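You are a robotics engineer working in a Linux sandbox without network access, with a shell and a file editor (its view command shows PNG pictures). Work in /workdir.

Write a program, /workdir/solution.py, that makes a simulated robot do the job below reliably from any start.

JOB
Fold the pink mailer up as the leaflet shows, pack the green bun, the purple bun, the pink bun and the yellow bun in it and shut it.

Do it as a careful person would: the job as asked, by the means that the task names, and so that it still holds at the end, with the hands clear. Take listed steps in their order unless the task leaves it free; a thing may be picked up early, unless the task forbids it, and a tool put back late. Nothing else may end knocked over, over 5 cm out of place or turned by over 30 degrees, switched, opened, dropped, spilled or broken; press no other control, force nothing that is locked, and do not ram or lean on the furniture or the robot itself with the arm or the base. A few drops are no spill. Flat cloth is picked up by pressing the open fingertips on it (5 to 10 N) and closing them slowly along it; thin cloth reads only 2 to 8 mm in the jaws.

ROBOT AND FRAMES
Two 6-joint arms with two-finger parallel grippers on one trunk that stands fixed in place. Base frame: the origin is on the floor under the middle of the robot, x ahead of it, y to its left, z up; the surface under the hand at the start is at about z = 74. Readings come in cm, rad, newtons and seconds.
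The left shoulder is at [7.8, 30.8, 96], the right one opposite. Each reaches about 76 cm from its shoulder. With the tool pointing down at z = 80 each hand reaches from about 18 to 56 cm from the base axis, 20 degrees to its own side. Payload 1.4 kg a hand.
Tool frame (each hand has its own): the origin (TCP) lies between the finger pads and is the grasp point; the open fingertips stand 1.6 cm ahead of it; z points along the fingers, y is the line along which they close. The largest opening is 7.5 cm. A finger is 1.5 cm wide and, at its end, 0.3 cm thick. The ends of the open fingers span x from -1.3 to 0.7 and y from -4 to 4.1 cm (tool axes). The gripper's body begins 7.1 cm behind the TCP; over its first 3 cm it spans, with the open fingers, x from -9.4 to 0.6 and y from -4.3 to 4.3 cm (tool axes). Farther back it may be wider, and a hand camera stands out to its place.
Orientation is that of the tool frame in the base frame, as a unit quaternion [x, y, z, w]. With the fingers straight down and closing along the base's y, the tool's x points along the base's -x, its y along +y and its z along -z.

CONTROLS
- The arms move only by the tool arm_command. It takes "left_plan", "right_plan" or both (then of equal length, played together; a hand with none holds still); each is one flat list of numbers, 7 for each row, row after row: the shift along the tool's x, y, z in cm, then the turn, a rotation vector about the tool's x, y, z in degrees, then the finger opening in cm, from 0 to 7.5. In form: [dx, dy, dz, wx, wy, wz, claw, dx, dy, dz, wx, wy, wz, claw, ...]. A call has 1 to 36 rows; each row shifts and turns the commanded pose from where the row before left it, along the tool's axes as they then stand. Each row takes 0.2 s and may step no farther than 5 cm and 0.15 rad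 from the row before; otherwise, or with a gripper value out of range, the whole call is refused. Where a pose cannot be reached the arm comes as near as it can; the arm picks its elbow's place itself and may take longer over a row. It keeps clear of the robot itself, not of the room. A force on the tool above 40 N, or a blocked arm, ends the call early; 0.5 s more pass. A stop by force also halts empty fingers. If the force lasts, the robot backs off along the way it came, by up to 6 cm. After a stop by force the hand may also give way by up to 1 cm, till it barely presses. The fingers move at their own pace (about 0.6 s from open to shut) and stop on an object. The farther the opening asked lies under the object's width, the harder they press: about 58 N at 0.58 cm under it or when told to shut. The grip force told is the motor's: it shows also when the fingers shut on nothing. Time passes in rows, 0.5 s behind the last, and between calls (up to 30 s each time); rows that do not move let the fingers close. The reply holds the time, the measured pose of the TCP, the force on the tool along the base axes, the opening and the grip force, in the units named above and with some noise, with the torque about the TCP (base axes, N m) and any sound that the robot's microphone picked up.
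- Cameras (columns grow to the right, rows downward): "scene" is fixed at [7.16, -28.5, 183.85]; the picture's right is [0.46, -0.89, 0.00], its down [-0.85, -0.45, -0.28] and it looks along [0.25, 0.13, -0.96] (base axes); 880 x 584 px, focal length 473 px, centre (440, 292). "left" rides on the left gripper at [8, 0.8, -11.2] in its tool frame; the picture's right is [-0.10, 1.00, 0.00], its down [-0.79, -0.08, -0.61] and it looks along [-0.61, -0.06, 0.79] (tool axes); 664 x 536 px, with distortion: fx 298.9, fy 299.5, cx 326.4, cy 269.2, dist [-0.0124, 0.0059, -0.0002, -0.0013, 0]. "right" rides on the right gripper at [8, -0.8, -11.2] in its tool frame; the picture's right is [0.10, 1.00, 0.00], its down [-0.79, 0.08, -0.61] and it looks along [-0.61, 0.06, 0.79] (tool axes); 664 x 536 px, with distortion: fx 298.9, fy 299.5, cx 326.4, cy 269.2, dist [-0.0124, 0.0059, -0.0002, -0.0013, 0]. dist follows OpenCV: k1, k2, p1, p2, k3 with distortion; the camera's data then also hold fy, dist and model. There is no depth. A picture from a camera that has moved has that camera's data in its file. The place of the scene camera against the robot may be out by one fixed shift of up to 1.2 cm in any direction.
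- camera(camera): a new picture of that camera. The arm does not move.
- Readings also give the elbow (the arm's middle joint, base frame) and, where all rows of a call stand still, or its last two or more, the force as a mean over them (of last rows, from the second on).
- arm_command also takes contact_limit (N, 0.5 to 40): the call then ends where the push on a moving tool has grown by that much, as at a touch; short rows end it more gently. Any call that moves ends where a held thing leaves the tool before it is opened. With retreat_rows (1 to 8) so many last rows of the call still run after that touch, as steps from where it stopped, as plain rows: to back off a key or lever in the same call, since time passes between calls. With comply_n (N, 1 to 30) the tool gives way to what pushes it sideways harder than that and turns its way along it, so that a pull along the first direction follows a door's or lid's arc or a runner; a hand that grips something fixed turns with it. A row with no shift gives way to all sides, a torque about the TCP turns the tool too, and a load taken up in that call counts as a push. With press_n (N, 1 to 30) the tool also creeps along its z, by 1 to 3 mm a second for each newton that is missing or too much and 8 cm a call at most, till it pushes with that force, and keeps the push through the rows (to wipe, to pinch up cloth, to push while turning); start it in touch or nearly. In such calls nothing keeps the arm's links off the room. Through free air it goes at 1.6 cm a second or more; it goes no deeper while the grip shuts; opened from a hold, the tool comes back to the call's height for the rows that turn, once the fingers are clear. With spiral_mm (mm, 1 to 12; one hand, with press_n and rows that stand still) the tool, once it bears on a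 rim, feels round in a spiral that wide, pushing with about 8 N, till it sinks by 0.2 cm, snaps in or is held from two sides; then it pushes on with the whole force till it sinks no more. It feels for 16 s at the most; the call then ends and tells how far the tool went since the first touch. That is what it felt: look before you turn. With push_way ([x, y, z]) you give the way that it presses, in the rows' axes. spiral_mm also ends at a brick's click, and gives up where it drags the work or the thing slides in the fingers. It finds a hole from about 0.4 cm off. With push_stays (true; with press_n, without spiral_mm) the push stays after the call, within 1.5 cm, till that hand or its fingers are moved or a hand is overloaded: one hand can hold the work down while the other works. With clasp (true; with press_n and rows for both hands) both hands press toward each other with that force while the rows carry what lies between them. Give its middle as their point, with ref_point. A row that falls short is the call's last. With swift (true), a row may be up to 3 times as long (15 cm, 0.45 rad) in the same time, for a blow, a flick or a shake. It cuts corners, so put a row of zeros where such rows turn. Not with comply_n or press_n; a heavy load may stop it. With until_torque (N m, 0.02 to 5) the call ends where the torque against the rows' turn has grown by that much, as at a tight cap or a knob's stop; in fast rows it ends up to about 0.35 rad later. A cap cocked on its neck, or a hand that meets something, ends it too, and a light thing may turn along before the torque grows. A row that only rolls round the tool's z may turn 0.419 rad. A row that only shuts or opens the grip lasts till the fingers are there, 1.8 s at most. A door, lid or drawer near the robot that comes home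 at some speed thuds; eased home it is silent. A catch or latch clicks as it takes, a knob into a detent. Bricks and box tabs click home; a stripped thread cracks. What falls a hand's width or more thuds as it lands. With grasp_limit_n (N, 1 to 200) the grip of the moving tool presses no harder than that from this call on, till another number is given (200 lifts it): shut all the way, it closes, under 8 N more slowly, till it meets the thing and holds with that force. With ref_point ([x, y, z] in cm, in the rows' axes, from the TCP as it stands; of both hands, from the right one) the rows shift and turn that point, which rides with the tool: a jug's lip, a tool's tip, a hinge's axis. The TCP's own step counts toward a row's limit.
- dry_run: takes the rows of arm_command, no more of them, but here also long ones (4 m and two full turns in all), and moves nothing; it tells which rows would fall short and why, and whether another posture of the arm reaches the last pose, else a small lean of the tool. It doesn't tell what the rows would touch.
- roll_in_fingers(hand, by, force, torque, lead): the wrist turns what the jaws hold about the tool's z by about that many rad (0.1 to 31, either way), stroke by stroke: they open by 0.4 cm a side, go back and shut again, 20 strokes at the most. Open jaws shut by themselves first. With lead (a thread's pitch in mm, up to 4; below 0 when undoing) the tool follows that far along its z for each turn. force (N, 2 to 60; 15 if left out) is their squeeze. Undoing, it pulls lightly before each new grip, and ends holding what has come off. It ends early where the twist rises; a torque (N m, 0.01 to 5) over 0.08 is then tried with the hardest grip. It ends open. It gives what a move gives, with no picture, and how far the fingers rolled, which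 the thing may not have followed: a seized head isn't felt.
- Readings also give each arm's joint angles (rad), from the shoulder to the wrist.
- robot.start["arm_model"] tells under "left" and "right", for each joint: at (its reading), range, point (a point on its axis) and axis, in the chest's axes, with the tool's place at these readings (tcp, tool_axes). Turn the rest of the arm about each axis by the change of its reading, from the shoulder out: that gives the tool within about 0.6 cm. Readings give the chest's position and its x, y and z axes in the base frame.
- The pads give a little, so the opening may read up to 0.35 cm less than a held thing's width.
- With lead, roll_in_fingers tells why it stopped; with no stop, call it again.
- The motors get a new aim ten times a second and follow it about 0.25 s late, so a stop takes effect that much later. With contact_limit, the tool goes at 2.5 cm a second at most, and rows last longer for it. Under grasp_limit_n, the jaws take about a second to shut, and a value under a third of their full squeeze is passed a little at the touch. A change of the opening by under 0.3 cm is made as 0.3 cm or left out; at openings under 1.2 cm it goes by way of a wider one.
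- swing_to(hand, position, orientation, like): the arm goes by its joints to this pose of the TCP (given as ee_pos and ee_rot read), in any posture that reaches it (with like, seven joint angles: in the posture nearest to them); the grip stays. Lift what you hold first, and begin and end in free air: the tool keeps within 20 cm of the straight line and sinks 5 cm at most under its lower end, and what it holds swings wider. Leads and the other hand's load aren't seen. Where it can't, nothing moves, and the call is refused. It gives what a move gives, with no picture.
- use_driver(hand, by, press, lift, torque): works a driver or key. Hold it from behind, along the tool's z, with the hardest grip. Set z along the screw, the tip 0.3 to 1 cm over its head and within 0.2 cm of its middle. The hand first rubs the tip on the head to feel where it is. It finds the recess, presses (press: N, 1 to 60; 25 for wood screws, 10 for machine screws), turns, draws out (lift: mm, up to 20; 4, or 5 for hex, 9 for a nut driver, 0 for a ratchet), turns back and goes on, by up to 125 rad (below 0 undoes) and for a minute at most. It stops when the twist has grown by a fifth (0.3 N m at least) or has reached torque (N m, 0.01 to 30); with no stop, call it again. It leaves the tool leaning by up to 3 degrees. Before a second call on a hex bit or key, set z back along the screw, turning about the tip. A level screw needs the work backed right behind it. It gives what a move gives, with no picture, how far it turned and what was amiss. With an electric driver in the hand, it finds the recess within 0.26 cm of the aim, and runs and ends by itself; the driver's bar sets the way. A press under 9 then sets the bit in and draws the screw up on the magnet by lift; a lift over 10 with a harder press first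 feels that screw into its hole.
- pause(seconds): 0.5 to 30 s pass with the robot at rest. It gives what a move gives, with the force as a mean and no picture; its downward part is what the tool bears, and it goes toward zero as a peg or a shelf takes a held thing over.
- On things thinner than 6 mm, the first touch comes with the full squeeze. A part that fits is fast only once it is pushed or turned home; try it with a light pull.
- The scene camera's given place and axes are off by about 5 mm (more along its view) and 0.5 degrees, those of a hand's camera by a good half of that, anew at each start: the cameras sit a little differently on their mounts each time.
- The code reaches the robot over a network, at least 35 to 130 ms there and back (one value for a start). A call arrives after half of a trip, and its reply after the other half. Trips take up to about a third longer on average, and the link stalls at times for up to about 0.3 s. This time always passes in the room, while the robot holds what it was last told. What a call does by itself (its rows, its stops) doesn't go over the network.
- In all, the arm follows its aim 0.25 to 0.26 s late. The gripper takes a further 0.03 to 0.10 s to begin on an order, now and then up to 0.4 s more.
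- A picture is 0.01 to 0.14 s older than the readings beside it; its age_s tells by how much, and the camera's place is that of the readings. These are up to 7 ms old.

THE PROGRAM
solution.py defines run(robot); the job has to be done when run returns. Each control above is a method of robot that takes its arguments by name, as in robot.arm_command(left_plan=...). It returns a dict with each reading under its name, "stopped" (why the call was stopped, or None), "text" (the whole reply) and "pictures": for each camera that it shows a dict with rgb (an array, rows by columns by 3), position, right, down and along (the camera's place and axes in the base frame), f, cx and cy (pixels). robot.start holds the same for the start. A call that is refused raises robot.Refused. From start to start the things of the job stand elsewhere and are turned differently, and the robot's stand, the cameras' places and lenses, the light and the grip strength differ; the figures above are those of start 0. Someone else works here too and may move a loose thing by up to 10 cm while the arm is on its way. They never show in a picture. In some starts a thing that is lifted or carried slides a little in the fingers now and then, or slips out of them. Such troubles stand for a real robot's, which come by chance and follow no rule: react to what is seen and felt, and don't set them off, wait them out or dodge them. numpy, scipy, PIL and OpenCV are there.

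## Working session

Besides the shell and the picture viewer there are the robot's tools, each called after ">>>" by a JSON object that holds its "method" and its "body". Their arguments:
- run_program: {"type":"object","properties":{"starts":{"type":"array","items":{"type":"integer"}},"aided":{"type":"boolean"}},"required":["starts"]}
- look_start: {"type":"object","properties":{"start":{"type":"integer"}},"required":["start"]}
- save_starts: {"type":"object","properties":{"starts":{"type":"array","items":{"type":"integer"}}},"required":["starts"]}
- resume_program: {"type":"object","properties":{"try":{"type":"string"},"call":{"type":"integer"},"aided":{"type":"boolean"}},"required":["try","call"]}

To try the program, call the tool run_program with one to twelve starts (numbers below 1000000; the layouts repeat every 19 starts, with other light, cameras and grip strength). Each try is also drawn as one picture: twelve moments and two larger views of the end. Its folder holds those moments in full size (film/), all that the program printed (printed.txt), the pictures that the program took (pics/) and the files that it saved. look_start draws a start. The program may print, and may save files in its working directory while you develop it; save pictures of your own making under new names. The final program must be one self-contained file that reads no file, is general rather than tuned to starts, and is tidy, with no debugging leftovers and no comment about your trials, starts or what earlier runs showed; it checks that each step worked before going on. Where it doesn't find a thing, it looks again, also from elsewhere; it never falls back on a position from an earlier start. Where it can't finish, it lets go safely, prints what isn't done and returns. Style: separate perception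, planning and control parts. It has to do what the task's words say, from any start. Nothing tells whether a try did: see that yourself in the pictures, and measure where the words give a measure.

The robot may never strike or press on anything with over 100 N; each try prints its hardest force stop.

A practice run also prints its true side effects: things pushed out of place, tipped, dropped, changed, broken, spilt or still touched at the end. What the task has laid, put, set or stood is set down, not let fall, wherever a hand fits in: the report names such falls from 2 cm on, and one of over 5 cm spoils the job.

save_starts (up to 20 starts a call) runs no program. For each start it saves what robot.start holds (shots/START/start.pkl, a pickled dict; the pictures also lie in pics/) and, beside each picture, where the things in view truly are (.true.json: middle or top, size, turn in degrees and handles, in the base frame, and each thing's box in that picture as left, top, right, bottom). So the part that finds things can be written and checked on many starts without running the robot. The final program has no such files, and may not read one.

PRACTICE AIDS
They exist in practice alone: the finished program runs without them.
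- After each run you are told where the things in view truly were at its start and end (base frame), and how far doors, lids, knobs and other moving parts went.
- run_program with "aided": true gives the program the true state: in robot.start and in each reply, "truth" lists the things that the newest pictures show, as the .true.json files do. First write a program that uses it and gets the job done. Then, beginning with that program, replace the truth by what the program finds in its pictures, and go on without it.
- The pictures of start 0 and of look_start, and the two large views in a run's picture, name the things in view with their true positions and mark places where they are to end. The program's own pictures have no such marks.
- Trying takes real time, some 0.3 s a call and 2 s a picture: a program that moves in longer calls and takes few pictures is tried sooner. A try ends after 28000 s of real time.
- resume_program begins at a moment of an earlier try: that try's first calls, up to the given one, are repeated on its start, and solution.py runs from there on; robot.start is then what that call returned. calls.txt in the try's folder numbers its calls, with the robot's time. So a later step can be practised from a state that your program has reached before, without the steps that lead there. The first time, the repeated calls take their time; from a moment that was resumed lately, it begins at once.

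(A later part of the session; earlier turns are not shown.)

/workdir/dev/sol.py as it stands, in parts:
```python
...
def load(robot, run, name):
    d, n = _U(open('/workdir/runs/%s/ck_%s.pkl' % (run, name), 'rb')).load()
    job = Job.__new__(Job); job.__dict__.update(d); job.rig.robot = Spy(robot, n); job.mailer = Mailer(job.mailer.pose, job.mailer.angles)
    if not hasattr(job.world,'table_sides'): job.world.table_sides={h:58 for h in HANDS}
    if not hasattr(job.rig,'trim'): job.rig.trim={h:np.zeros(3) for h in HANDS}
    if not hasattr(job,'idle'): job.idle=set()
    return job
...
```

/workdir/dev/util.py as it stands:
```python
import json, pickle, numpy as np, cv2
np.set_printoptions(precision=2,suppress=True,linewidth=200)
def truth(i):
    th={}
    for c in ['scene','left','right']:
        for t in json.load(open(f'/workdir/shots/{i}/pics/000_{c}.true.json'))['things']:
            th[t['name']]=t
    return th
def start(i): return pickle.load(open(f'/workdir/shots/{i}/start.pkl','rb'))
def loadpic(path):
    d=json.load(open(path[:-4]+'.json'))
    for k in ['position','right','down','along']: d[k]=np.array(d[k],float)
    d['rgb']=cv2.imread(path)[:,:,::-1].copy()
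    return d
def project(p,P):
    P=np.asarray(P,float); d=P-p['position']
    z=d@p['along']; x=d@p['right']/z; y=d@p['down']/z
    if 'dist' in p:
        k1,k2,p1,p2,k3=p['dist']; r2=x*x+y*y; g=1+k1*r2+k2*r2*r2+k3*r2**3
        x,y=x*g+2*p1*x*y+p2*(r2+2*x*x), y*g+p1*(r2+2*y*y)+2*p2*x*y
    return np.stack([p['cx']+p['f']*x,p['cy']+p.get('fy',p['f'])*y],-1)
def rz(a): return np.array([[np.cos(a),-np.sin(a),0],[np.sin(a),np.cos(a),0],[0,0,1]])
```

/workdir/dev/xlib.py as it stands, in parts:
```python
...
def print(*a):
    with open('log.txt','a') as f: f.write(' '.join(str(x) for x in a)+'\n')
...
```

```bash
cd /workdir/dev; cat src/20_mailer.py src/32_track.py; cat fake.py
```

```text
# ======================================================================== model of the mailer
# The mailer's frame: origin on the table under the base's middle, x toward the lid, y to the left.

CARD = 0.3
HALF_DEPTH = 5.15
HALF_LENGTH = 12.84
WALL = 6.28
HALF_OUTLINE = np.array([
    (27.05, 0), (27.05, 9.23), (26.86, 10.0), (26.42, 10.63), (25.76, 11.06), (25.01, 11.25), (21.41, 11.25),
    (21.41, 11.75), (20.74, 11.76), (18.85, 17.1), (15.9, 17.1), (14.19, 15.87), (12.77, 14.44), (11.97, 13.07),
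    (11.69, 11.8), (11.44, 11.8), (11.44, 12.55), (11.23, 12.55), (11.08, 14.77), (9.64, 17.25), (5.88, 17.25),
    (5.48, 16.87), (5.47, 12.55), (5.28, 12.55), (5.3, 19.19), (4.88, 19.19), (4.88, 19.82), (4.58, 25.94),
    (1.06, 25.94), (0.85, 26.2), (-0.85, 26.2), (-1.06, 25.94), (-4.58, 25.94), (-4.88, 19.82), (-4.88, 19.19),
    (-5.3, 19.19), (-5.28, 12.55), (-5.47, 12.55), (-5.48, 16.87), (-5.88, 17.25), (-9.64, 17.25),
    (-11.08, 14.77), (-11.23, 12.55), (-11.42, 12.55), (-11.42, 1.09), (-10.95, 0.99), (-10.65, 0.76),
    (-10.43, 0.45), (-10.33, 0)])
OUTLINE = np.vstack([HALF_OUTLINE, HALF_OUTLINE[-2:0:-1] * (1, -1)])
SLOTS = [np.array([(-1.08, 11.98), (1.08, 11.98), (1.08, 12.42), (-1.08, 12.42)]) * (1, s) for s in (1, -1)]


class FlatBlank:
    """Signed distance (below 0 inside) to the outline of the flat blank."""
    DOTS, ORIGIN = 20, np.array([30.0, 40.0])

    def __init__(self):
        solid = np.zeros((80 * self.DOTS, 80 * self.DOTS), np.uint8)
        for polygon, value in [(OUTLINE, 1)] + [(slot, 0) for slot in SLOTS]:
            corners = np.round((polygon + self.ORIGIN)[:, ::-1] * self.DOTS * 16).astype(np.int32)
            cv2.fillPoly(solid, [corners], value, shift=4)
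        inside, outside = (cv2.distanceTransform(m, cv2.DIST_L2, cv2.DIST_MASK_PRECISE) for m in (solid, 1 - solid))
        self.field = np.where(solid, 1 - inside, outside) / self.DOTS

    def distance(self, points):
        cells = (np.asarray(points)[..., :2] + self.ORIGIN) * self.DOTS
        return map_coordinates(self.field, [cells[..., 0], cells[..., 1]], order=1, mode="nearest")


BLANK = FlatBlank()


def _panels():
    """Each panel's outline, and its hinge: parent, the way it lies out when flat, how far out its crease is."""
    def whole(half):
        return np.vstack([half, np.array(half)[::-1] * (1, -1)])

    rim = HALF_OUTLINE
    shapes = {"base": whole([(5.15, HALF_LENGTH), (-5.15, HALF_LENGTH)]),
              "front": whole([(-5.15, 12.5), (-11.42, 12.5), *rim[-5:-1]]),
              "back": whole([(11.43, 12.5), (5.15, 12.5)]),
              "lid": whole([(21.41, 11.7), (11.43, 11.7)]),
              "tuck": whole(rim[1:7])}
    hinges = {"front": ("base", (-1, 0), HALF_DEPTH), "back": ("base", (1, 0), HALF_DEPTH),
              "lid": ("back", (1, 0), 11.43), "tuck": ("lid", (1, 0), 21.41)}
    for side, s in SIDE.items():
        for name, parent, far, shape in (
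                ("front ear", "front", 12.5, rim[17:23] * (-1, 1)), ("back ear", "back", 12.5, rim[17:23]),
                ("wing", "lid", 11.7, rim[8:15]),
                ("outer", "base", HALF_LENGTH, [(5.3, HALF_LENGTH), (5.3, 19.14), (-5.3, 19.14), (-5.3, HALF_LENGTH)]),
                ("top", side + " outer", 19.14, [(4.88, 19.14), (4.88, 19.8), (-4.88, 19.8), (-4.88, 19.14)]),
                ("inner", side + " top", 19.8, rim[26:34])):
            shapes[side + " " + name] = np.array(shape) * (1, s)
            hinges[side + " " + name] = (parent, (0, s), far)
    return shapes, hinges


SHAPES, HINGES = _panels()


def along_rim(polygon, spacing):
    """Evenly spread points on a polygon's sides, with the direction of the side at each."""
    points, ways = [], []
    for a, b in zip(polygon, np.roll(polygon, -1, axis=0)):
        count = max(1, int(round(np.linalg.norm(b - a) / spacing)))
        points += [a + (b - a) * (i + 0.5) / count for i in range(count)]
        ways += [unit(b - a)] * count
    return np.array(points), np.array(ways)


def _dots(polygon):
    low, high = polygon.min(0), polygon.max(0)
    grid = [(x, y) for x in np.arange(low[0] + 0.6, high[0], 1.2) for y in np.arange(low[1] + 0.6, high[1], 1.2)
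            if cv2.pointPolygonTest(polygon.astype(np.float32), (x, y), False) > 0]
    flat = np.vstack([polygon, along_rim(polygon, 0.7)[0], np.reshape(grid, (-1, 2))])
    return np.c_[flat, np.full(len(flat), CARD / 2)]


DOTS = {name: _dots(polygon) for name, polygon in SHAPES.items()}


def crease(name, angle):
    """How a panel is moved against its parent when it is folded by this angle."""
    _, (x, y), far = HINGES[name]
    centre = np.array([x * far, y * far, CARD / 2])
    m = spin(0, np.radians(y * angle)) if y else spin(1, np.radians(-x * angle))
    m[:3, 3] = centre - m[:3, :3] @ centre
    return m


def lineage(name):
    """A panel and all those by which it hangs on the base."""
    return [name] + (lineage(HINGES[name][0]) if name in HINGES else [])


class Mailer:
    """Where the mailer stands and how far each crease is folded. The base's angle is its tilt about the back crease."""

    def __init__(self, pose, angles=None):
        self.pose = pose
        self.angles = dict(dict.fromkeys(SHAPES, 0.0), **(angles or {}))
        self._frames = {"base": pose @ shift(HALF_DEPTH, 0, 0) @ turn("y", self.angles["base"]) @ shift(-HALF_DEPTH, 0, 0)}

    def folded(self, changes):
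        return Mailer(self.pose, dict(self.angles, **changes))

    def moved(self, pose):
        return Mailer(pose, self.angles)

    def locked(self):
        """The panels of the ends that are rolled over."""
        return [name for name in SHAPES for side in HANDS if name.startswith(side) and not name.endswith("wing")
                and self.angles[side + " top"] + self.angles[side + " inner"] > 170]

    def frame(self, name):
        """Takes a panel's points from the flat blank to the base frame."""
        if name not in self._frames:
            self._frames[name] = self.frame(HINGES[name][0]) @ crease(name, self.angles[name])
        return self._frames[name]

    def frames(self):
        return np.array([self.frame(name) for name in SHAPES])

    def dots(self, without=()):
        """Points all over the card."""
        return np.vstack([apply(self.frame(name), DOTS[name]) for name in SHAPES if name not in without])


BUN, BUN_HEIGHT = 4.8, 4.0
BUN_DOTS = block(np.linspace(-BUN / 2, BUN / 2, 5), np.linspace(-BUN / 2, BUN / 2, 5), np.linspace(0.3, BUN_HEIGHT, 4))


def _rims():
    """Points on the rims of all panels: panel, point, outward way, the panel beyond it or -1 at a cut edge."""
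    names, rows = list(SHAPES), []
    for index, polygon in enumerate(SHAPES.values()):
        turning = np.sign(cv2.contourArea(polygon.astype(np.float32), oriented=True))
        for point, way in zip(*along_rim(polygon, 0.6)):
            out = turning * np.array([way[1], -way[0]])
            beyond = [i for i, name in enumerate(names) if i != index and
                      cv2.pointPolygonTest(SHAPES[name].astype(np.float32), tuple(point + 0.14 * out), False) > 0]
            rows.append((index, *point, *out, beyond[0] if beyond else -1))
    rows = np.array(rows)
    return rows[:, 0].astype(int), rows[:, 1:3], rows[:, 3:5], rows[:, 5].astype(int)


RIM_PANEL, RIM_POINT, RIM_OUT, RIM_BEYOND = _rims()
FACES = [ConvexHull(polygon).equations for polygon in SHAPES.values()]


class Outline:
    """The edges of the modelled mailer that a camera should see, and how they look in its picture."""

    def __init__(self, view, mailer, only=SHAPES):
        self.view = view
        frames, eye = mailer.frames(), view.pose[:3, 3]
        eyes = np.einsum("kji,kj->ki", frames[:, :3, :3], eye - frames[:, :3, 3])
        above = eyes[:, 2] > CARD / 2
        cut = RIM_BEYOND < 0
        toward = eyes[RIM_PANEL] - np.c_[RIM_POINT, np.full(len(cut), CARD / 2)]
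        side_shows = cut & (np.einsum("ij,ij->i", toward[:, :2], RIM_OUT) > 0.3 * np.linalg.norm(toward, axis=1))
        tucked = [name for name in mailer.locked() if name.endswith("ear")]
        wanted = np.isin(RIM_PANEL, [list(SHAPES).index(name) for name in only if name not in tucked])
        near = np.flatnonzero(wanted & (cut | (above[RIM_PANEL] != above[RIM_BEYOND])))
        far = np.flatnonzero(wanted & side_shows)
        rim, is_far = np.r_[near, far], np.r_[np.zeros(len(near), bool), np.ones(len(far), bool)]
        self.panel = RIM_PANEL[rim]
        up = np.where(above[self.panel] != is_far, 1.0, -1.0)
        self.flat = np.c_[RIM_POINT[rim], CARD / 2 * (1 + up)]
        out = np.c_[RIM_OUT[rim], np.zeros(len(rim))]
        points = self.points(frames)
        self.pixels, depth = view.project(points)
        way = view.project(self.points(frames, np.cross(out, (0, 0, 0.05))))[0] - self.pixels
        self.length = np.minimum(np.linalg.norm(way, axis=1) / 0.05 * depth / view.f, 1.0)
        self.normal = way[:, ::-1] * (1, -1) / (np.linalg.norm(way, axis=1)[:, None] + 1e-9)
        darker = np.where(side_shows[rim, None], np.outer(-up, (0, 0, 1)), out)
        darker = view.project(self.points(frames, 0.05 * darker))[0] - self.pixels
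        self.normal *= np.sign(np.einsum("ij,ij->i", darker, self.normal))[:, None]
        self.scale = view.f / np.maximum(depth, 1)
        keep = view.holds(self.pixels, 6) & (depth > 4) & (self.length > 0.25) & ~self._hidden(frames, eyes, points)
        on_card = self._crossings(frames, eyes, points + 0.15 * up[:, None] * frames[self.panel, :3, 2])[0]
        keep &= ~is_far | on_card.any(0)
        for name in ("panel", "flat", "pixels", "normal", "length", "scale"):
            setattr(self, name, getattr(self, name)[keep])

    def points(self, frames, offset=0.0):
        return np.einsum("nij,nj->ni", frames[self.panel, :3, :3], self.flat + offset) + frames[self.panel, :3, 3]

    def _crossings(self, frames, eyes, points):
        """For each panel and point: does the line of sight meet the panel, and how far before the point."""
        meets, before = [], []
        for frame, eye, face in zip(frames, eyes, FACES):
            way = apply(inverse(frame), points) - eye
            share = (CARD / 2 - eye[2]) / np.where(np.abs(way[:, 2]) < 1e-6, 1e-6, way[:, 2])
            hit = eye[:2] + way[:, :2] * share[:, None]
            meets.append(((hit @ face[:, :2].T + face[:, 2]).max(1) < 0) & (share > 0))
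            before.append((1 - share) * np.linalg.norm(way, axis=1))
        return np.array(meets) & (np.arange(len(frames))[:, None] != self.panel), np.array(before)

    def _hidden(self, frames, eyes, points):
        meets, before = self._crossings(frames, eyes, points)
        return (meets & (before > 0.35)).any(0)

    def strengths(self, reach):
        """Offsets along each edge's normal (pixels), and how much each looks like the card's border."""
        steps = np.arange(-reach - 3, reach + 8.1, 1.0)
        pixels = self.pixels[:, None] + steps[:, None] * self.normal[:, None]
        light, pink, dull = (sample(layer, pixels) for layer in (self.view.light, self.view.pink, self.view.dull))

        def at(layer, offset):
            return layer[:, 3 + offset:layer.shape[1] - 8 + offset]

        fall = at(light, -1) - at(light, 1)
        change = np.maximum(fall, -0.5 * fall) + 0.12 * (at(pink, -1) - at(pink, 1))
        change = np.where(self.view.holds(at(pixels, 0), 2), change, 0)
        padded = np.pad(change, ((0, 0), (1, 1)), mode="edge")
        peak = (change >= padded[:, :-2]) & (change >= padded[:, 2:])
        bend = np.minimum(padded[:, :-2] - 2 * change + padded[:, 2:], -1e-6)
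        offsets = at(steps[None], 0) + np.clip(0.5 * (padded[:, :-2] - padded[:, 2:]) / bend, -0.5, 0.5)
        robot = np.minimum(at(dull, 4), at(dull, 8))
        return offsets, peak * np.clip((change - 0.04) / 0.16, 0, 1) * at(pink, -3) * (1 - robot)

    def covered(self):
        """Edge points before which there is neither card nor table."""
        inside = self.pixels - 3 * self.normal
        return sample(self.view.pink, inside) + sample(self.view.wood, inside) < 0.3

    def support(self, slack=0.12):
        """How well the picture bears out each edge point, from 0 to 1."""
        spread = np.hypot(0.9, slack * self.scale)[:, None]
        offsets, strength = self.strengths(int(2.5 * spread.max(initial=1)) + 1)
        return (strength * np.exp(-0.5 * (offsets / spread) ** 2)).max(1, initial=0)


def silhouette_score(views, mailer):
    """Card less table inside the mailer's silhouette, in square cm."""
    score = 0.0
    corners = [apply(mailer.frame(name), np.c_[polygon, np.full(len(polygon), CARD / 2)]) for name, polygon in SHAPES.items()]
    for view in views:
        pixels, depth = view.project(np.vstack(corners))
        mask = np.zeros(view.votes.shape, np.uint8)
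        for polygon in np.split(np.round((pixels - 1.5) * 4).astype(np.int32), np.cumsum([len(c) for c in corners[:-1]])):
            cv2.fillPoly(mask, [polygon], 1, shift=4)
        score += float((view.votes * mask).sum()) * (4 * np.linalg.norm(view.pose[:3, 3] - view.centre) / view.f) ** 2
    return score


def search_mailer(views, mailer):
    """The place on the table, within a hand's width or two, at which the silhouette fits best."""
    for view in views:
        view.votes = cv2.resize(view.pink - view.wood, None, fx=0.25, fy=0.25, interpolation=cv2.INTER_AREA)
        view.centre = mailer.pose[:3, 3]
    for step in (6, 4, 3, 2, 1.2, 0.7, 0.4):
        tried = [mailer.moved(mailer.pose @ shift(step * i, step * j, 0) @ turn("z", 2.5 * step * k))
                 for i in (0, -1, 1) for j in (0, -1, 1) for k in (0, -1, 1)]
        mailer = max(tried, key=lambda m: silhouette_score(views, m))
    return mailer


def scan_crease(views, mailer, name, angles):
    """The angle of one crease that the pictures bear out best, and the length of edge (cm) that speaks for it."""
    carried = [n for n in SHAPES if name in lineage(n)]
    scores = []
    for angle in angles:
        outlines = [Outline(view, mailer.folded({name: angle}), carried) for view in views]
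        scores.append(sum(0.6 * ((o.support(0.18) - 0.3) * o.length)[~o.covered()].sum() for o in outlines))
    return float(angles[int(np.argmax(scores))]), max(scores)


class Fit:
    """The mailer's model pulled onto the edges in some pictures.

    Unknowns: the mailer's place on the table, its creases, and a small error of each camera's pose.
    """
    CAMERA_SPREAD = np.array([0.12, 0.12, 0.12, 0.3, 0.3, 0.3])

    def __init__(self, views, mailer, spreads, place_spread=(0.7, 0.7, 2.0), reaches=(0.9, 0.6, 0.35, 0.2, 0.12, 0.1)):
        self.views, self.first, self.names = views, mailer, list(spreads)
        self.told = [view.pose for view in views]
        spread = np.concatenate([place_spread, list(spreads.values())] + [self.CAMERA_SPREAD] * len(views))
        x = np.zeros(len(spread))
        for reach in reaches:
            slope, miss = self._linearise(x, spread, reach)
            normal = slope.T @ slope + np.eye(len(x))
            x = x + spread * np.linalg.solve(normal, slope.T @ miss - x / spread)
        self.mailer, cameras = self._model(x)
        doubt = spread * np.sqrt(np.diag(np.linalg.inv(normal)))
        self.place_doubt, self.doubt = doubt[:3], dict(zip(self.names, doubt[3:]))
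        self.camera_errors = x[3 + len(self.names):].reshape(-1, 6)
        support, panels = [], []
        for view, camera, told in zip(views, cameras, self.told):
            view.pose = camera
            outline = Outline(view, self.mailer)
            support.append(outline.support()[~outline.covered()])
            panels.append(outline.panel[~outline.covered()])
            view.pose = told
        self.cameras, self.support, self.panels = cameras, np.concatenate(support), np.concatenate(panels)

    def share(self, names=SHAPES):
        """The share of these panels' visible edges that was found, and the length of those edges (cm)."""
        chosen = self.support[np.isin(self.panels, [list(SHAPES).index(n) for n in names])]
        return (float(chosen.mean()) if len(chosen) else 0.0), 0.6 * len(chosen)

    def _model(self, x):
        angles = {name: self.first.angles[name] + change for name, change in zip(self.names, x[3:])}
        mailer = self.first.folded(angles).moved(self.first.pose @ shift(x[0], x[1], 0) @ turn("z", x[2]))
        return mailer, [told @ twist(e) for told, e in zip(self.told, x[3 + len(self.names):].reshape(-1, 6))]

    def _linearise(self, x, spread, reach):
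        mailer, cameras = self._model(x)
        nudged = [self._model(x + 0.01 * spread * e) for e in np.eye(len(x))]
        nudged = [(m.frames(), c) for m, c in nudged]
        slopes, misses = [], []
        for i, view in enumerate(self.views):
            view.pose = cameras[i]
            outline = Outline(view, mailer)
            view.pose = self.told[i]
            width = np.hypot(1.0, reach * outline.scale)[:, None]
            offsets, strength = outline.strengths(int(min(2.5 * width.max(initial=1), 45)) + 1)
            weights = strength * np.exp(-0.5 * (offsets / width) ** 2)
            total = weights.sum(1) + 1e-9
            miss = (weights * offsets).sum(1) / total
            scatter = (weights * (offsets - miss[:, None]) ** 2).sum(1) / total
            trust = np.sqrt(outline.length * total / (total + 0.3) / (1 + (0.08 * outline.scale) ** 2 + 2 * scatter)) / 1.5
            moved = np.array([view.project(outline.points(frames), c[i])[0] - outline.pixels for frames, c in nudged])
            slopes.append(np.einsum("knj,nj->nk", moved, outline.normal) / 0.01 * trust[:, None])
            misses.append(miss * trust)
        return np.vstack(slopes), np.concatenate(misses)


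"""Ideal kinematic stand-in for the robot: finds planning failures without the simulator."""
import sys, pickle, types, traceback
import sol
from sol import *
import util
LAY=pickle.load(open('/workdir/dev/layouts.pkl','rb'))
LOG=[]
def fnote(*a): LOG.append(' '.join('%.2f'%x if isinstance(x,float) else str(x) for x in a))
sol.note=fnote; sol.show=lambda *a,**k:None; sol.save=lambda job,name:fnote('==',name,'t %.0f'%job.rig.robot.t); sol.report=lambda *a:None
class Fake:
    Refused=RuntimeError
    def __init__(s,i):
        s.start=util.start(i%19); s.st=dict(s.start); s.t=0; s.n=0; s.pose={}
        for h in HANDS:
            p=shift(*s.st[h+'_ee_pos']); p[:3,:3]=Rotation.from_quat(s.st[h+'_ee_rot']).as_matrix(); s.pose[h]=p
    def arm_command(s,**k):
        for h in HANDS:
            if h+'_plan' not in k: continue
            R=np.reshape(k[h+'_plan'],(-1,7)); worst=99
            for r in R:
                if np.linalg.norm(r[:3])>5 or (np.linalg.norm(r[3:6])>8.59) or not 0<=r[6]<=7.5: fnote('!! bad row',r)
                s.pose[h]=s.pose[h]@twist(r); worst=min(worst,joint_margin(arm_joints(h,s.pose[h])))
            if worst<2: fnote('!! joint margin',h,worst,[f.name for f in traceback.extract_stack()[-7:-2]])
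            s.st[h+'_ee_pos']=s.pose[h][:3,3]; s.st[h+'_ee_rot']=Rotation.from_matrix(s.pose[h][:3,:3]).as_quat(); s.st[h+'_width']=max(R[-1,6],0.2)
        s.t+=0.2*len(R)+0.6; s.n+=1; s.st['stopped']=None; s.st['text']=''; return dict(s.st)
    def pause(s,seconds): s.t+=seconds; return dict(s.st)
def make(i,buns=True):
    job=Job(Fake(i)); box,leaf,edge=LAY[i%19]
    for c in job.rig.cal.values(): c.x[:]=0
    job.mailer=Mailer(box if np.ndim(box)==2 else on_table(*box)); job.world.leaflet=leaflet_dots(leaf); job.world.table_edge=edge
    if buns:
        for n,t in util.truth(i%19).items():
            if n.endswith(' bun') and 'goal' not in n: job.world.buns[n.split()[0]]=on_table(t['centre'][0],t['centre'][1],t['yaw'])
    job.rig.play({h: job.rig.rows(h, parked(h), 7.5, step=4) for h in HANDS})
    return job
def fobserve(self,cameras,scans=(),**k):
    for n,a in scans:
        if n.endswith('back ear') and max(a)<40: self.mailer=self.mailer.folded({n:13})
    self.rig.robot.pics=getattr(self.rig.robot,'pics',0)+len(cameras)
Hands.observe=fobserve
Rig.look=lambda s,c:None
Rig.touch_down=lambda s,h,p:(s.move(h,p),0.0)[1]
def attempt(i,f,buns=False,verbose=False):
    LOG.clear(); t=time.time(); job=make(i,buns)
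    try: f(job); res='ok'
    except Exception as e: res='FAIL '+repr(e)+' '+' '.join(x.name for x in traceback.extract_tb(e.__traceback__)[2:]); 
    low=[l for l in LOG if l.startswith(('!!','no way')) or (l.startswith(('stand','best pose')) and float(l.split()[-1])<0.3)]
    print(i,res,'t %.0f calls %d cpu %.0f'%(job.rig.robot.t,job.rig.robot.n,time.time()-t))
    for l in (LOG if verbose else low): print('    ',l[:230])
    return job
```

```bash
cd /workdir/dev; sed -n 1,40p src/00_geometry.py; grep -n "^def \|^class \|^    def \|^[A-Z_, ]* = " src/00_geometry.py src/10_arm.py src/30_vision.py src/33_things.py src/35_room.py | cut -c1-190; cat lg.sh; cat fz.py util.py
```

```text
"""Fold a roll-end mailer, pack four buns in it and shut it (cm, degrees unless said)."""
import itertools
import re

import cv2
import numpy as np
from scipy.ndimage import map_coordinates
from scipy.optimize import least_squares
from scipy.sparse.csgraph import dijkstra
from scipy.spatial import ConvexHull, cKDTree
from scipy.spatial.transform import Rotation

HANDS = ("left", "right")
SIDE = {"left": 1, "right": -1}
OTHER = {"left": "right", "right": "left"}
TABLE = 74.0


class Unfinished(Exception):
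    """The job cannot be brought to its end."""


class Setback(Exception):
    """A move went wrong; its step may be tried again."""


# ======================================================================== geometry

def sind(a):
    return np.sin(np.radians(a))


def cosd(a):
    return np.cos(np.radians(a))


def unit(v):
    v = np.asarray(v, float)
    return v / np.linalg.norm(v)

src/00_geometry.py:13:HANDS = ("left", "right")
src/00_geometry.py:14:SIDE = {"left": 1, "right": -1}
src/00_geometry.py:15:OTHER = {"left": "right", "right": "left"}
src/00_geometry.py:16:TABLE = 74.0
src/00_geometry.py:19:class Unfinished(Exception):
src/00_geometry.py:23:class Setback(Exception):
src/00_geometry.py:29:def sind(a):
src/00_geometry.py:33:def cosd(a):
src/00_geometry.py:37:def unit(v):
src/00_geometry.py:42:def shift(x, y, z):
src/00_geometry.py:48:def spin(axis, rad):
src/00_geometry.py:58:def turn(axis, degrees):
src/00_geometry.py:62:def twist(x):
src/00_geometry.py:69:def untwist(m):
src/00_geometry.py:73:def inverse(m):
src/00_geometry.py:80:def apply(m, points):
src/00_geometry.py:84:def aim(z, x):
src/00_geometry.py:93:def place(point, attitude, spot=(0, 0, 0)):
src/00_geometry.py:98:def blend(a, b, s):
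src/00_geometry.py:104:def block(xs, ys, zs):
src/00_geometry.py:108:def on_table(x, y, yaw):
src/00_geometry.py:112:def yaw_of(m):
src/10_arm.py:3:JOINT_LOW = np.array([-2.583, -1.536, 0.55, -1.536, 0.035, -2.059])
src/10_arm.py:4:JOINT_HIGH = np.array([3.019, 2.059, 3.054, 1.536, 3.107, 2.059])
src/10_arm.py:5:WRIST_TO_TCP = (4.4, 0.0, 16.63)
src/10_arm.py:6:TIP = 1.6
src/10_arm.py:9:def arm_foot(hand):
src/10_arm.py:13:def arm_frames(hand, q):
src/10_arm.py:23:def arm_joints(hand, pose):
src/10_arm.py:44:def wrist_load(hand, q):
src/10_arm.py:52:class Calibration:
src/10_arm.py:57:    MEAN = np.r_[np.zeros(18), 0.5, 0.5]
src/10_arm.py:58:    SPREAD = np.r_[0.3, 0.6, 0.6, 4, 3, 3, 2, 1, 1, 0.3, 0.7, 0.3, 0.35, 0.35, 0.35, 0.25, 0.25, 0.25, 0.2, 0.2]
src/10_arm.py:60:    def __init__(self, hand, mount):
src/10_arm.py:67:    def _joint_error(self, q, x):
src/10_arm.py:72:    def _foot(self, x):
src/10_arm.py:76:    def mount(self, x=None):
src/10_arm.py:80:    def _tool(self, q, x):
src/10_arm.py:83:    def frames(self, q):
src/10_arm.py:87:    def true(self, read):
src/10_arm.py:91:    def joints_for(self, pose):
src/10_arm.py:96:    def read_for(self, pose):
src/10_arm.py:100:    def add(self, read, camera, covariance):
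src/10_arm.py:107:    def solve(self):
src/30_vision.py:3:class View:
src/30_vision.py:6:    def __init__(self, name, picture):
src/30_vision.py:21:    def rays(self, pixels):
src/30_vision.py:25:    def project(self, points, pose=None):
src/30_vision.py:36:    def holds(self, pixels, border=4):
src/30_vision.py:39:    def card_colour(self):
src/30_vision.py:46:    def classify(self, card):
src/30_vision.py:56:    def card_mask(self):
src/30_vision.py:64:def sample(layer, pixels):
src/30_vision.py:68:def meet_level(camera, rays, height):
src/30_vision.py:75:def card_border(view):
src/30_vision.py:98:def search_blank(views):
src/30_vision.py:123:def fit_camera_to_blank(view, blank, rough):
src/30_vision.py:134:    def miss(camera):
src/30_vision.py:138:    def refine(camera):
src/30_vision.py:157:FINGERTIPS = np.array([(0.66, -3.86, TIP), (0.66, 3.86, TIP)])
src/30_vision.py:160:def find_fingertips(views, mount):
src/33_things.py:1:LEAFLET_WIDTH, LEAFLET_HEIGHT, LEAFLET_LEAN = 42.0, 30.6, 29.5
src/33_things.py:4:def leaflet_points(flat):
src/33_things.py:9:def find_leaflet(views):
src/33_things.py:32:def leaflet_dots(pose):
src/33_things.py:40:def find_table(views):
src/35_room.py:3:class Solid:
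src/35_room.py:6:    def __init__(self, parts):
src/35_room.py:12:    def distance(self, points):
src/35_room.py:18:def _finger():
src/35_room.py:25:FINGER = _finger()
src/35_room.py:26:PALM = Solid([block((-9.4, 0.6), (-4.3, 4.3), (-7.1, -9.0)), block((-7.6, -1.2), (-3.2, 3.2), (-9.0, -20.0)),
src/35_room.py:29:PLATE = Solid([block((-12, 16.2), (-43.5, 43.5), (79, 86.3)), block((2, 8), (-3, 3), (86, 190))])
src/35_room.py:30:PAD = 0.17
src/35_room.py:33:def hand_corners(width):
src/35_room.py:38:def arm_balls(frames):
src/35_room.py:45:def hand_balls(pose, width):
src/35_room.py:54:def gap_to_points(pose, width, points, fingers=True):
src/35_room.py:66:def gap_to_balls(centres, radii, points, sizes=0.0):
src/35_room.py:73:def whole_arm_balls(frames, width):
src/35_room.py:77:def joint_margin(q):
src/35_room.py:81:class Room:
src/35_room.py:84:    def __init__(self, cal, points, other_arm=None, load=0.0):
src/35_room.py:87:    def gaps(self, q, width):
src/35_room.py:102:    def gap(self, q, width):
src/35_room.py:105:    def _free(self, a, b, width, ends, safe):
src/35_room.py:120:    def _detours(self, q):
src/35_room.py:127:    def route(self, begin, end, width):
src/35_room.py:135:    def _route(self, begin, end, width, safe):
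#!/bin/bash
d=${1:+$(ls -d /workdir/runs/$1* | tail -1)}; d=${d:-$(ls -d /workdir/runs/* | tail -1)}; echo $d
grep -v '^cal' $d/log.txt | sed -E 's/ (rbe|rfe|riw|row|rwt|lbe|lfe|liw|low|lwt|lo|lt|li|ro|rt|ri)=(8[6-9]|9[0-3])[0-9.]*//g' | cut -c1-${W:-240}
import sys; sys.path.insert(0,'/workdir/dev')
from sol import *
import itertools
LAY=pickle.load(open('/workdir/dev/layouts.pkl','rb'))
CAL={h:Calibration(h,np.eye(4)) for h in HANDS}
for c in CAL.values(): c.x[:]=0
NEAR=leaflet_dots(on_table(57,2,0))
def face(m,name,pt,ang,flip):
    z=np.array([cosd(ang),sind(ang),0]); return m.frame(name)@place((pt[0],pt[1],0.15),aim(z,np.cross((0,0,flip),z)))
def ear_grasp(m,side,wall,psi,R=9.4,Y=15.7):
    s=SIDE[side]; e=1 if wall=='back' else -1
    z=np.array([-e*sind(psi),-s*cosd(psi),0]); return m.frame(side+' '+wall+' ear')@place((e*R,s*Y,0.15),aim(z,(-e,0,0)))
def ev(h,m,pose,w=0.0,other=None,leaf=NEAR,held=True):
    q=CAL[h].joints_for(pose)
    if q is None: return {'j':-9,'jn':0}
    d=m.dots()
    if held: d=d[(apply(inverse(pose),d)[:,2]<-0.5)]
    ob=None if other is None or CAL[OTHER[h]].joints_for(other[0]) is None else whole_arm_balls(CAL[OTHER[h]].frames(CAL[OTHER[h]].joints_for(other[0])),other[1])
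    g=Room(CAL[h],np.vstack([d,leaf]),ob).gaps(q,w); mj=np.degrees(np.minimum(q-JOINT_LOW,JOINT_HIGH-q))
    g['j']=mj.min()/10; g['jn']=mj.argmin()+1
    md=m.dots(); g['cardplate']=PLATE.distance(md).min(); L=apply(inverse(on_table(57,2,0)@turn('y',LEAFLET_LEAN)),md); g['cardleaf']=(-L[:,0]).min() if leaf is NEAR else 9
    return g
def worst(es):
    o={}
    for e in es:
        for k,v in e.items():
            if k!='jn' and v<o.get(k,99):
                o[k]=v
                if k=='j': o['jn']=e['jn']
    return o
def score(o): return min(v+(0.5 if k=='hand' else 0) for k,v in o.items() if k!='jn')
def fmt(o): return ' '.join('%s %.1f'%(k+(str(o['jn']) if k=='j' else ''),v) for k,v in o.items() if k!='jn' and v<2.9)
def best(tag,gen,*params,top=3):
    res=[]
    for p in itertools.product(*params):
        o=worst([ev(*a) for a in gen(*p)]); res.append((score(o),p,fmt(o)))
    res.sort(key=lambda r:-r[0])
    for r in res[:top]: print(tag,'%.1f'%r[0],r[1],r[2])
def tipped(pose,a):
    h=shift(5.15,0,0); return pose@h@turn('y',a)@inverse(h)
import json, pickle, numpy as np, cv2
np.set_printoptions(precision=2,suppress=True,linewidth=200)
def truth(i):
    th={}
    for c in ['scene','left','right']:
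        for t in json.load(open(f'/workdir/shots/{i}/pics/000_{c}.true.json'))['things']:
            th[t['name']]=t
    return th
def start(i): return pickle.load(open(f'/workdir/shots/{i}/start.pkl','rb'))
def loadpic(path):
    d=json.load(open(path[:-4]+'.json'))
    for k in ['position','right','down','along']: d[k]=np.array(d[k],float)
    d['rgb']=cv2.imread(path)[:,:,::-1].copy()
    return d
def project(p,P):
    P=np.asarray(P,float); d=P-p['position']
    z=d@p['along']; x=d@p['right']/z; y=d@p['down']/z
    if 'dist' in p:
        k1,k2,p1,p2,k3=p['dist']; r2=x*x+y*y; g=1+k1*r2+k2*r2*r2+k3*r2**3
        x,y=x*g+2*p1*x*y+p2*(r2+2*x*x), y*g+p1*(r2+2*y*y)+2*p2*x*y
    return np.stack([p['cx']+p['f']*x,p['cy']+p.get('fy',p['f'])*y],-1)
def rz(a): return np.array([[np.cos(a),-np.sin(a),0],[np.sin(a),np.cos(a),0],[0,0,1]])
```

```bash
cd /workdir/dev; python3 -c "
import pickle,util,numpy as np
np.set_printoptions(precision=0,suppress=True)
L=pickle.load(open('layouts.pkl','rb'))
for i in range(19):
    t=util.truth(i)
    b=L[i][0]
    b=(b[0,3],b[1,3]) if np.ndim(b)==2 else b
    print(i,np.array(b),' '.join('%s(%.0f,%.0f,%.0f)'%(n[:2],v['centre'][0],v['centre'][1],v['yaw']) for n,v in t.items() if n.endswith(' bun') and 'goal' not in n), 'leaf',np.array(L[i][1][:2,3]) if np.ndim(L[i][1])==2 else L[i][1],'edge %.0f'%L[i][2])
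"; ls /workdir/runs | tail -40 | tr '\n' ' '
```

```text
0 [30. -4. -9.] gr(46,16,-110) pu(47,32,-146) pi(49,-38,-120) ye(25,-44,-108) leaf [ 65. -17.] edge 18
1 [39. -9. 11.] gr(60,18,-3) pu(34,32,-121) pi(68,-42,-83) ye(28,-41,-16) leaf [69. -3.] edge 24
2 [ 31. -13. -12.] gr(58,16,72) pu(42,17,-47) pi(40,-38,109) ye(45,-58,-37) leaf [64. -5.] edge 20
3 [ 30.  -8. -30.] gr(53,20,129) pu(36,23,64) pi(50,-45,-136) ye(31,-48,164) leaf [66. -6.] edge 18
4 [ 25.   6. -14.] gr(32,38,86) pu(45,27,-23) pi(28,-24,-25) ye(25,-43,-44) leaf [59.  5.] edge 17
5 [ 39. -12.  14.] gr(47,13,-119) pu(62,20,-139) pi(34,-45,13) ye(45,-49,125) leaf [70.  1.] edge 22
6 [ 31.   8. -28.] gr(52,30,124) pu(25,33,43) pi(47,-27,-28) ye(27,-26,-78) leaf [ 63. -12.] edge 18
7 [ 38.  -9. -22.] gr(56,30,94) pu(60,17,-8) pi(66,-34,95) ye(53,-44,170) leaf [70. -3.] edge 21
8 [ 36. -22.  -2.] gr(55,15,-12) pu(34,20,-31) pi(42,-54,-140) ye(66,-39,55) leaf [65. -9.] edge 18
9 [ 34.   0. -18.] gr(32,31,59) pu(58,24,-121) pi(48,-28,-37) ye(39,-46,-74) leaf [67. -7.] edge 20
10 [ 41.   2. -16.] gr(76,28,62) pu(50,37,-148) pi(64,-38,-14) ye(58,-25,-115) leaf [71. -8.] edge 26
11 [ 27. -11.   4.] gr(19,20,-177) pu(35,18,63) pi(57,-37,-2) ye(33,-43,50) leaf [57.  2.] edge 17
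12 [29. -6. 27.] gr(29,19,-106) pu(32,27,81) pi(50,-30,-56) ye(33,-42,104) leaf [58.  4.] edge 12
13 [32.  1. 16.] gr(35,26,-165) pu(44,35,-28) pi(62,-26,-8) ye(50,-32,-12) leaf [62.  3.] edge 17
14 [ 39. -11. -15.] gr(55,18,-72) pu(67,16,28) pi(56,-38,-170) ye(45,-38,-177) leaf [ 73. -13.] edge 26
15 [28. -6. 13.] gr(27,33,-146) pu(50,18,141) pi(19,-45,-56) ye(52,-30,-165) leaf [63. 10.] edge 16
16 [36.  8. 17.] gr(36,40,33) pu(53,38,-112) pi(51,-31,21) ye(29,-26,-26) leaf [69. -3.] edge 23
17 [ 38.   9. -24.] gr(26,40,109) pu(40,39,129) pi(24,-23,172) ye(40,-30,-14) leaf [ 64. -12.] edge 15
18 [36.  9.  8.] gr(41,48,105) pu(51,37,-26) pi(55,-26,-106) ye(44,-42,-21) leaf [70.  1.] edge 22
027_start13 028_start13 029_start10 030_start10 031_start10 032_start10 033_start10 034_start10 035_start10 036_start10 037_start10 038_start10 039_start10 040_start10 041_start10 042_start10 043_start10 044_start10 045_start10 046_start10 047_start10 048_start10 049_start10 050_start10 051_start10 052_start10 053_start10 054_start10 055_start10 056_start10 057_start10 058_start10 059_start10 060_start10 061_start10 062_start10 063_start10 064_start10 065_start10 066_start10 
```

```bash
cd /workdir/runs; for r in 033 034 036 037 040 041 044 045 053 061 062 065; do echo "## $r"; awk '/^@guarded/{p=1} p' ${r}_start10/solution.py | tail -n +3 | cut -c1-260; done
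```

```text
## 033
    job=load(robot,'032_start10','walls')
    g=job.steady('right'); job.fold_ear(g,'back'); job.stand_by('left'); job.fold_ear(g,'front'); save(job,'ears1')
    job.stand_by('left'); job.release(g); g=job.steady('left'); job.fold_ear(g,'back'); job.stand_by('right'); job.fold_ear(g,'front'); job.stand_by('right'); save(job,'ears2')
    job.raise_end(g); save(job,'up1')
    job.roll_end('right'); save(job,'roll1')
    job.let_go('right',3.5,6); job.observe(['right'],[]); 
## 034
    job=load(robot,'033_start10','ears2'); g=wall_grip('left')
    job.raise_end(g); job.stand_by('right')
    job.present(g, lambda m:[wing_grip('right').pose(m)@shift(0,0,-4), wing_grip('right').pose(m.folded({'back':92}))])
    job.straighten('right'); job.stand_by('right'); save(job,'straight')
    job.roll_end(g); save(job,'roll1')
    job.let_go('right',3.5,6); job.stand_by('right'); job.rig.look('right'); show(job,'right')
## 036
    job=load(robot,'030_start10','back1'); back=ear_grip('right','back')
    if abs(job.rig.width('right'))>1: back=ear_grip('left','back')
    job.crease(back,(37,0,0),153); save(job,'back1')
    front=job.take_front_wall(back); save(job,'front1')
    job.finish_walls(front)
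## 037
    job=load(robot,'034_start10','straight'); g=wall_grip('left'); rig=job.rig; h='left'
    job.release(g); job.mailer=job.mailer.folded({'front':82})
    job.go(h,ears_pose(h,job.mailer,3.3)@shift(0,0,-6),3.0); job.observe([h,'right'],[('front',np.arange(72,90,2.))])
    rig.move(h,[ears_pose(h,job.mailer,3.3)@shift(0,0,-6),ears_pose(h,job.mailer,3.3)],step=1.5); rig.look(h); show(job,h,'around')
    rig.move(h,rig.goal(h),0.0,rest=5,grasp_limit_n=6); rig.look('right'); show(job,h,'pinched w %.2f g %.1f'%(rig.width(h),rig.state[h+'_grasp_force']))
    for z in (2.9,2.5,2.1):
        rig.move(h,ears_pose(h,job.mailer,z),rest=1,holding=False); rig.look('right'); show(job,h,'down w %.2f g %.1f'%(rig.width(h),rig.state[h+'_grasp_force']))
    rig.move(h,rig.goal(h),0.0,rest=3,grasp_limit_n=200); rig.look('right'); show(job,h,'tight w %.2f g %.1f'%(rig.width(h),rig.state[h+'_grasp_force']))
    job.mailer=job.mailer.folded({'front':90,'back':90}); save(job,'both')
    job.present=lambda *a:None
    job.roll_end(g); del job.present; save(job,'roll1')
    job.let_go('right',3.5,6); job.stand_by('right'); job.rig.look('right'); show(job,'right')
## 040
    job=load(robot,'039_start10','roll2'); rig=job.rig; hand='right'; self=job
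    st=lambda t: show(self, hand, t+" w %.2f g %.1f" % (rig.width(hand), rig.state[hand + "_grasp_force"]))
    job.let_go('right',2.5,8); st('open')
    job.mailer=job.mailer.folded({'right outer':90,'right top':75,'right inner':105}); job.observe([hand])
    P=lambda z: job.mailer.pose@place((0,-12.3,z),upright(hand,0,28,0),(0.65,0,TIP))
    rig.move(hand,P(8),0.0,rest=2,grasp_limit_n=200,holding=False)
    for z in (6.7,6.4,6.1,5.8,5.5):
        rig.move(hand,P(z),rest=1); st('press %.1f'%z)
    rig.move(hand,P(9)); st('off')
    save(job,'seat')
    job.stand_by('right'); job.let_go('left',3.0,7); job.stand_by('left'); job.observe([*HANDS,'scene']); show(job,'right'); save(job,'end1')
## 041
    job=load(robot,'040_start10','end1'); rig=job.rig
    job.mailer=job.mailer.folded({'right outer':90,'right top':90,'right inner':90,'right front ear':90,'right back ear':90,'front':90})
    g=job.steady('right'); job.raise_end(g); hand='left'
    job.present(g, lambda m: [end_push_row(hand, m, 35, 10, 4.4, 60)[0] @ shift(0, 0, -4), roll_row(hand, m, 84, 55, 4.4)[0], roll_row(hand, m, 90, 180, 5)[0]])
    job.roll_end(hand); job.seat_end(hand); job.stand_by(hand); job.observe([hand,'scene']); save(job,'tray')
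## 044
    job=load(robot,'041_start10','tray'); rig=job.rig; resync(job,robot,247); h='left'
    rig.look(h)
    home=rig.goal(h)
    def sh(t): show(job,h,'%s w %.2f g %.1f %s'%(t,rig.width(h),rig.state['left_grasp_force'],rig.heard('click')))
    rig.move(h,shift(0,0,1.4)@home,1.7,rest=2,holding=False,grasp_limit_n=200); sh('open')
    rig.move(h,shift(0,0,1.4)@home,0.85,rest=4,holding=False); sh('shut')
    for dz in (0.9,0.4,0,-0.4,-0.7,1.4,0.4,-0.7):
        rig.move(h,shift(0,0,dz)@home,step=0.25,rest=1,holding=False); sh('dz %.1f'%dz)
## 045
    job=load(robot,'041_start10','tray'); rig=job.rig; resync(job,robot,258); h='left'
    job.mailer=job.mailer.folded({'left outer':90,'left back ear':90})
    job.let_go(h,2.5,8); job.stand_by(h)
    g=wall_grip('right'); job.lead(g,[job.mailer.moved(on_table(37,0,0))],press=-0.1)
    job.release(g); job.observe([*HANDS,'scene']); save(job,'tray')
    g=wing_grip('right'); job.take(g); hand='left'
    job.go(hand,shift(0,0,3)@tuck_push_pose(hand,job.mailer,-20),0.0); job.observe([hand])
    for a0,a1 in ((-20,30),(30,60),(60,90),(90,118)):
        rig.follow(hand,[(tuck_push_pose(hand,job.mailer,a),0.0) for a in np.linspace(a0,a1,4)]); rig.look('right'); rig.look('scene'); show(job,hand,'tuck %d'%a1)
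    rows=[(tuck_push_pose(hand,job.mailer,a),0.0) for a in np.linspace(118,45,7)]
    rig.follow(hand,rows+[(shift(0,0,4)@rows[-1][0],0.0)])
    job.mailer=job.mailer.folded({'tuck':62}); job.stand_by(hand); job.observe([hand,'scene'],[('tuck',np.arange(30,90,3.0))])
    job.let_go('right'); job.stand_by('right'); job.observe([*HANDS,'scene']); save(job,'tuck')
    g=job.steady('right'); job.fold_flap(g,'wing',150); job.stand_by('left'); job.observe(['left','scene']); save(job,'wing1')
## 053
    job=load(robot,'045_start10','tray'); rig=job.rig
    job.mailer=job.mailer.folded({n:90 for n in job.mailer.locked()})
    job.observe([*HANDS,'scene']); 
    job.world.buns={c:p for c,(p,s) in BunFinder(rig.look('scene')).buns().items()}; note({c:pose3(p) for c,p in job.world.buns.items()}); buntruth(job)
    g=job.steady('right'); job.carry(g,(35,0,0),lambda m:job.world.reach_score('right',m,[g.pose(m)])); job.release(g); job.observe([*HANDS,'scene'])
    for c in ('green','pink'):
        h='left' if c=='green' else 'right'
        job.set_aside(h,c); buntruth(job)
    for c in BUN_PLACES:
        job.pack(c); buntruth(job)
        if c in ('purple','yellow'): job.stand_by('left' if c=='purple' else 'right'); job.observe([*HANDS,'scene'])
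    save(job,'packed')
## 061
    job=load(robot,'045_start10','tray'); rig=job.rig; w=job.world; w.buns={}
    resync(job,robot,304)
    job.mailer=job.mailer.folded({n:90 for n in job.mailer.locked()}).folded({'right wing':87}).moved(on_table(34.24,0.36,6.4))
    job.observe(['left','scene']); job.release(wall_grip('right',45,7.63)); job.observe([*HANDS,'scene']); g=job.steady('right',25,5.5)
    job.fold_flap(g,'wing',153); save(job,'wing')
    job.fold_tuck(g); h='left'
    job.present(g,lambda m:[ridge_row(h,m,0,35,3.8,12,6.5)[0]@shift(0,0,-2),wedge_row(h,m,32,86)[0],wedge_row(h,m,64,122)[0]],(32,10,14),staying=False)
    job.release(g); job.observe([*HANDS,'scene'])
    save(job,'ready')
    m=job.mailer
    def step(tag,rows):
        rig.follow(h,rows,step=0.7); rig.look(OTHER[h]); show(job,h,tag+' w %.1f f %.1f j %.0f'%(rig.width(h),rig.state[h+'_grasp_force'],margin(job,h,rig.goal(h))))
    first=ridge_row(h,m,0,35,3.8,12,6.5)
    job.go(h,shift(0,0,1.5)@first[0],6.5); job.observe([*HANDS]); m=job.mailer; rig.settle(h)
    for l,t,b in ((0,42,10),(5,52,6),(14,63,0),(24,75,-4)): step('%d %d'%(l,t),[ridge_row(h,m,l,t,3.8,b,6.5)])
    for l,t in ((30,86),(32,98),(32,110),(32,120),(40,120),(50,120),(58,120),(66,118)): step('%d %d'%(l,t),[wedge_row(h,m,l,t)])
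    step('open',[ridge_row(h,m,69,0,-3.1,8,6.5)])
    for a in (75,85,90,93): step('lid %d'%a,[ridge_row(h,m,a,0,-3.1,0,7.0)])
    rig.wait(8); rig.nudge(h,(0,0,6),holding=False); job.mailer=m.folded({'lid':90,'tuck':90}); rig.look(OTHER[h]); show(job,h,'off'); rig.wait(20); rig.look(OTHER[h]); show(job,h,'end')
## 062
    job=load(robot,'061_start10','wing'); rig=job.rig; g=wall_grip('right',25,5.5)
    job.fold_tuck(g); h='left'
    job.present(g,lambda m:[ridge_row(h,m,0,35,3.8,12,6.5)[0]@shift(0,0,-2),wedge_row(h,m,32,86)[0],wedge_row(h,m,64,122)[0]],(32,10,14),staying=False)
    job.release(g); job.observe([*HANDS,'scene'])
    save(job,'ready')
    m=job.mailer
    def step(tag,rows):
        rig.follow(h,rows,step=0.7); rig.look(OTHER[h]); show(job,h,tag+' w %.1f f %.1f j %.0f'%(rig.width(h),rig.state[h+'_grasp_force'],margin(job,h,rig.goal(h))))
    first=ridge_row(h,m,0,35,3.8,12,6.5)
    job.go(h,shift(0,0,1.5)@first[0],6.5); job.observe([*HANDS]); m=job.mailer; rig.settle(h)
    for l,t,b in ((0,42,10),(5,52,6),(14,63,0),(24,75,-4)): step('%d %d'%(l,t),[ridge_row(h,m,l,t,3.8,b,6.5)])
    for l,t in ((30,86),(32,98),(32,110),(32,120),(40,120),(50,120),(58,120),(66,118)): step('%d %d'%(l,t),[wedge_row(h,m,l,t)])
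    step('open',[ridge_row(h,m,69,0,-3.1,8,6.5)])
    for a in (75,85,90,93): step('lid %d'%a,[ridge_row(h,m,a,0,-3.1,0,7.0)])
    rig.wait(8); rig.nudge(h,(0,0,6),holding=False); job.mailer=m.folded({'lid':90,'tuck':90}); rig.look(OTHER[h]); show(job,h,'off'); rig.wait(20); rig.look(OTHER[h]); show(job,h,'end')
## 065
    job=load(robot,'062_start10','ready'); rig=job.rig; h='left'; o='right'
    resync(job,robot,379); job.mailer=job.mailer.moved(on_table(32.07,14.2,4.9)); job.observe([*HANDS,'scene'])
    m=job.mailer; note([(l,t,'%.0f'%np.degrees(np.arcsin((inverse(m.pose)@wedge_row(h,m,l,t,c)[0])[0,2])),'%.1f'%wedge_row(h,m,l,t,c)[1]) for l,t,c in ((28,87,1.2),(32,108,1.2),(46,118,1.0),(66,118,0))])
    job.go(o,backstop_pose(o,job.mailer,-1.5),0.0); rig.move(o,backstop_pose(o,job.mailer,-0.4),step=1); rig.settle(o); rig.move(o,backstop_pose(o,job.mailer,0.1)); show(job,o,'stop')
    first=ridge_row(h,m,0,35,3.8,12,6.5)
    job.go(h,shift(0,0,1.5)@first[0],6.5); rig.settle(h)
    save(job,'ready')
    stop=rig.at(o)[:3,3]; S=rig.goal(o); ex={k:np.zeros(3) for k in HANDS}
    def step(tag,row,servo=True):
        pose,w=row
        if not servo: ex[h]*=0; ex[o]*=0.5
        rig.play({h:rig.rows(h,shift(*ex[h])@pose,w,step=0.7),o:rig.rows(o,shift(*ex[o])@S)},holding=False)
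        moved=(rig.at(o)[:3,3]-stop)*(1,1,0); tip=ridge_tip(h,1,w)
        if servo:
            ex[o]-=moved; ex[h]+=apply(pose,tip)+moved-apply(rig.at(h),ridge_tip(h,1,rig.width(h))); ex[h]*=min(1,3/np.linalg.norm(ex[h]))
        rig.look(h); show(job,h,tag+' w %.1f f %.1f j %.0f moved %s ex %s %s'%(rig.width(h),rig.state[h+'_grasp_force'],margin(job,h,rig.goal(h)),moved,ex[o],ex[h]))
    for l,t,b in ((0,42,10),(5,52,6),(14,63,2),(22,75,-2)): step('%d %d'%(l,t),ridge_row(h,m,l,t,3.8,b,6.5))
    for l,t,c in ((27,87,1.2),(30,98,1.2),(32,108,1.2),(36,116,1.2),(45,118,1.0),(54,118,0.8),(61,118,0.5),(66,117,0)): step('%d %d'%(l,t),wedge_row(h,m,l,t,c))
    step('open',ridge_row(h,m,70,0,-3.1,12,6.5),False)
    for a in (78,86,90,93): step('lid %d'%a,ridge_row(h,m,a,0,-3.1,0,7.0),False)
    rig.wait(8); rig.nudge(h,(0,0,9),holding=False); job.mailer=m.folded({'lid':90,'tuck':90}); rig.look(h); show(job,h,'off'); rig.wait(20); rig.look(h); show(job,h,'end')
```

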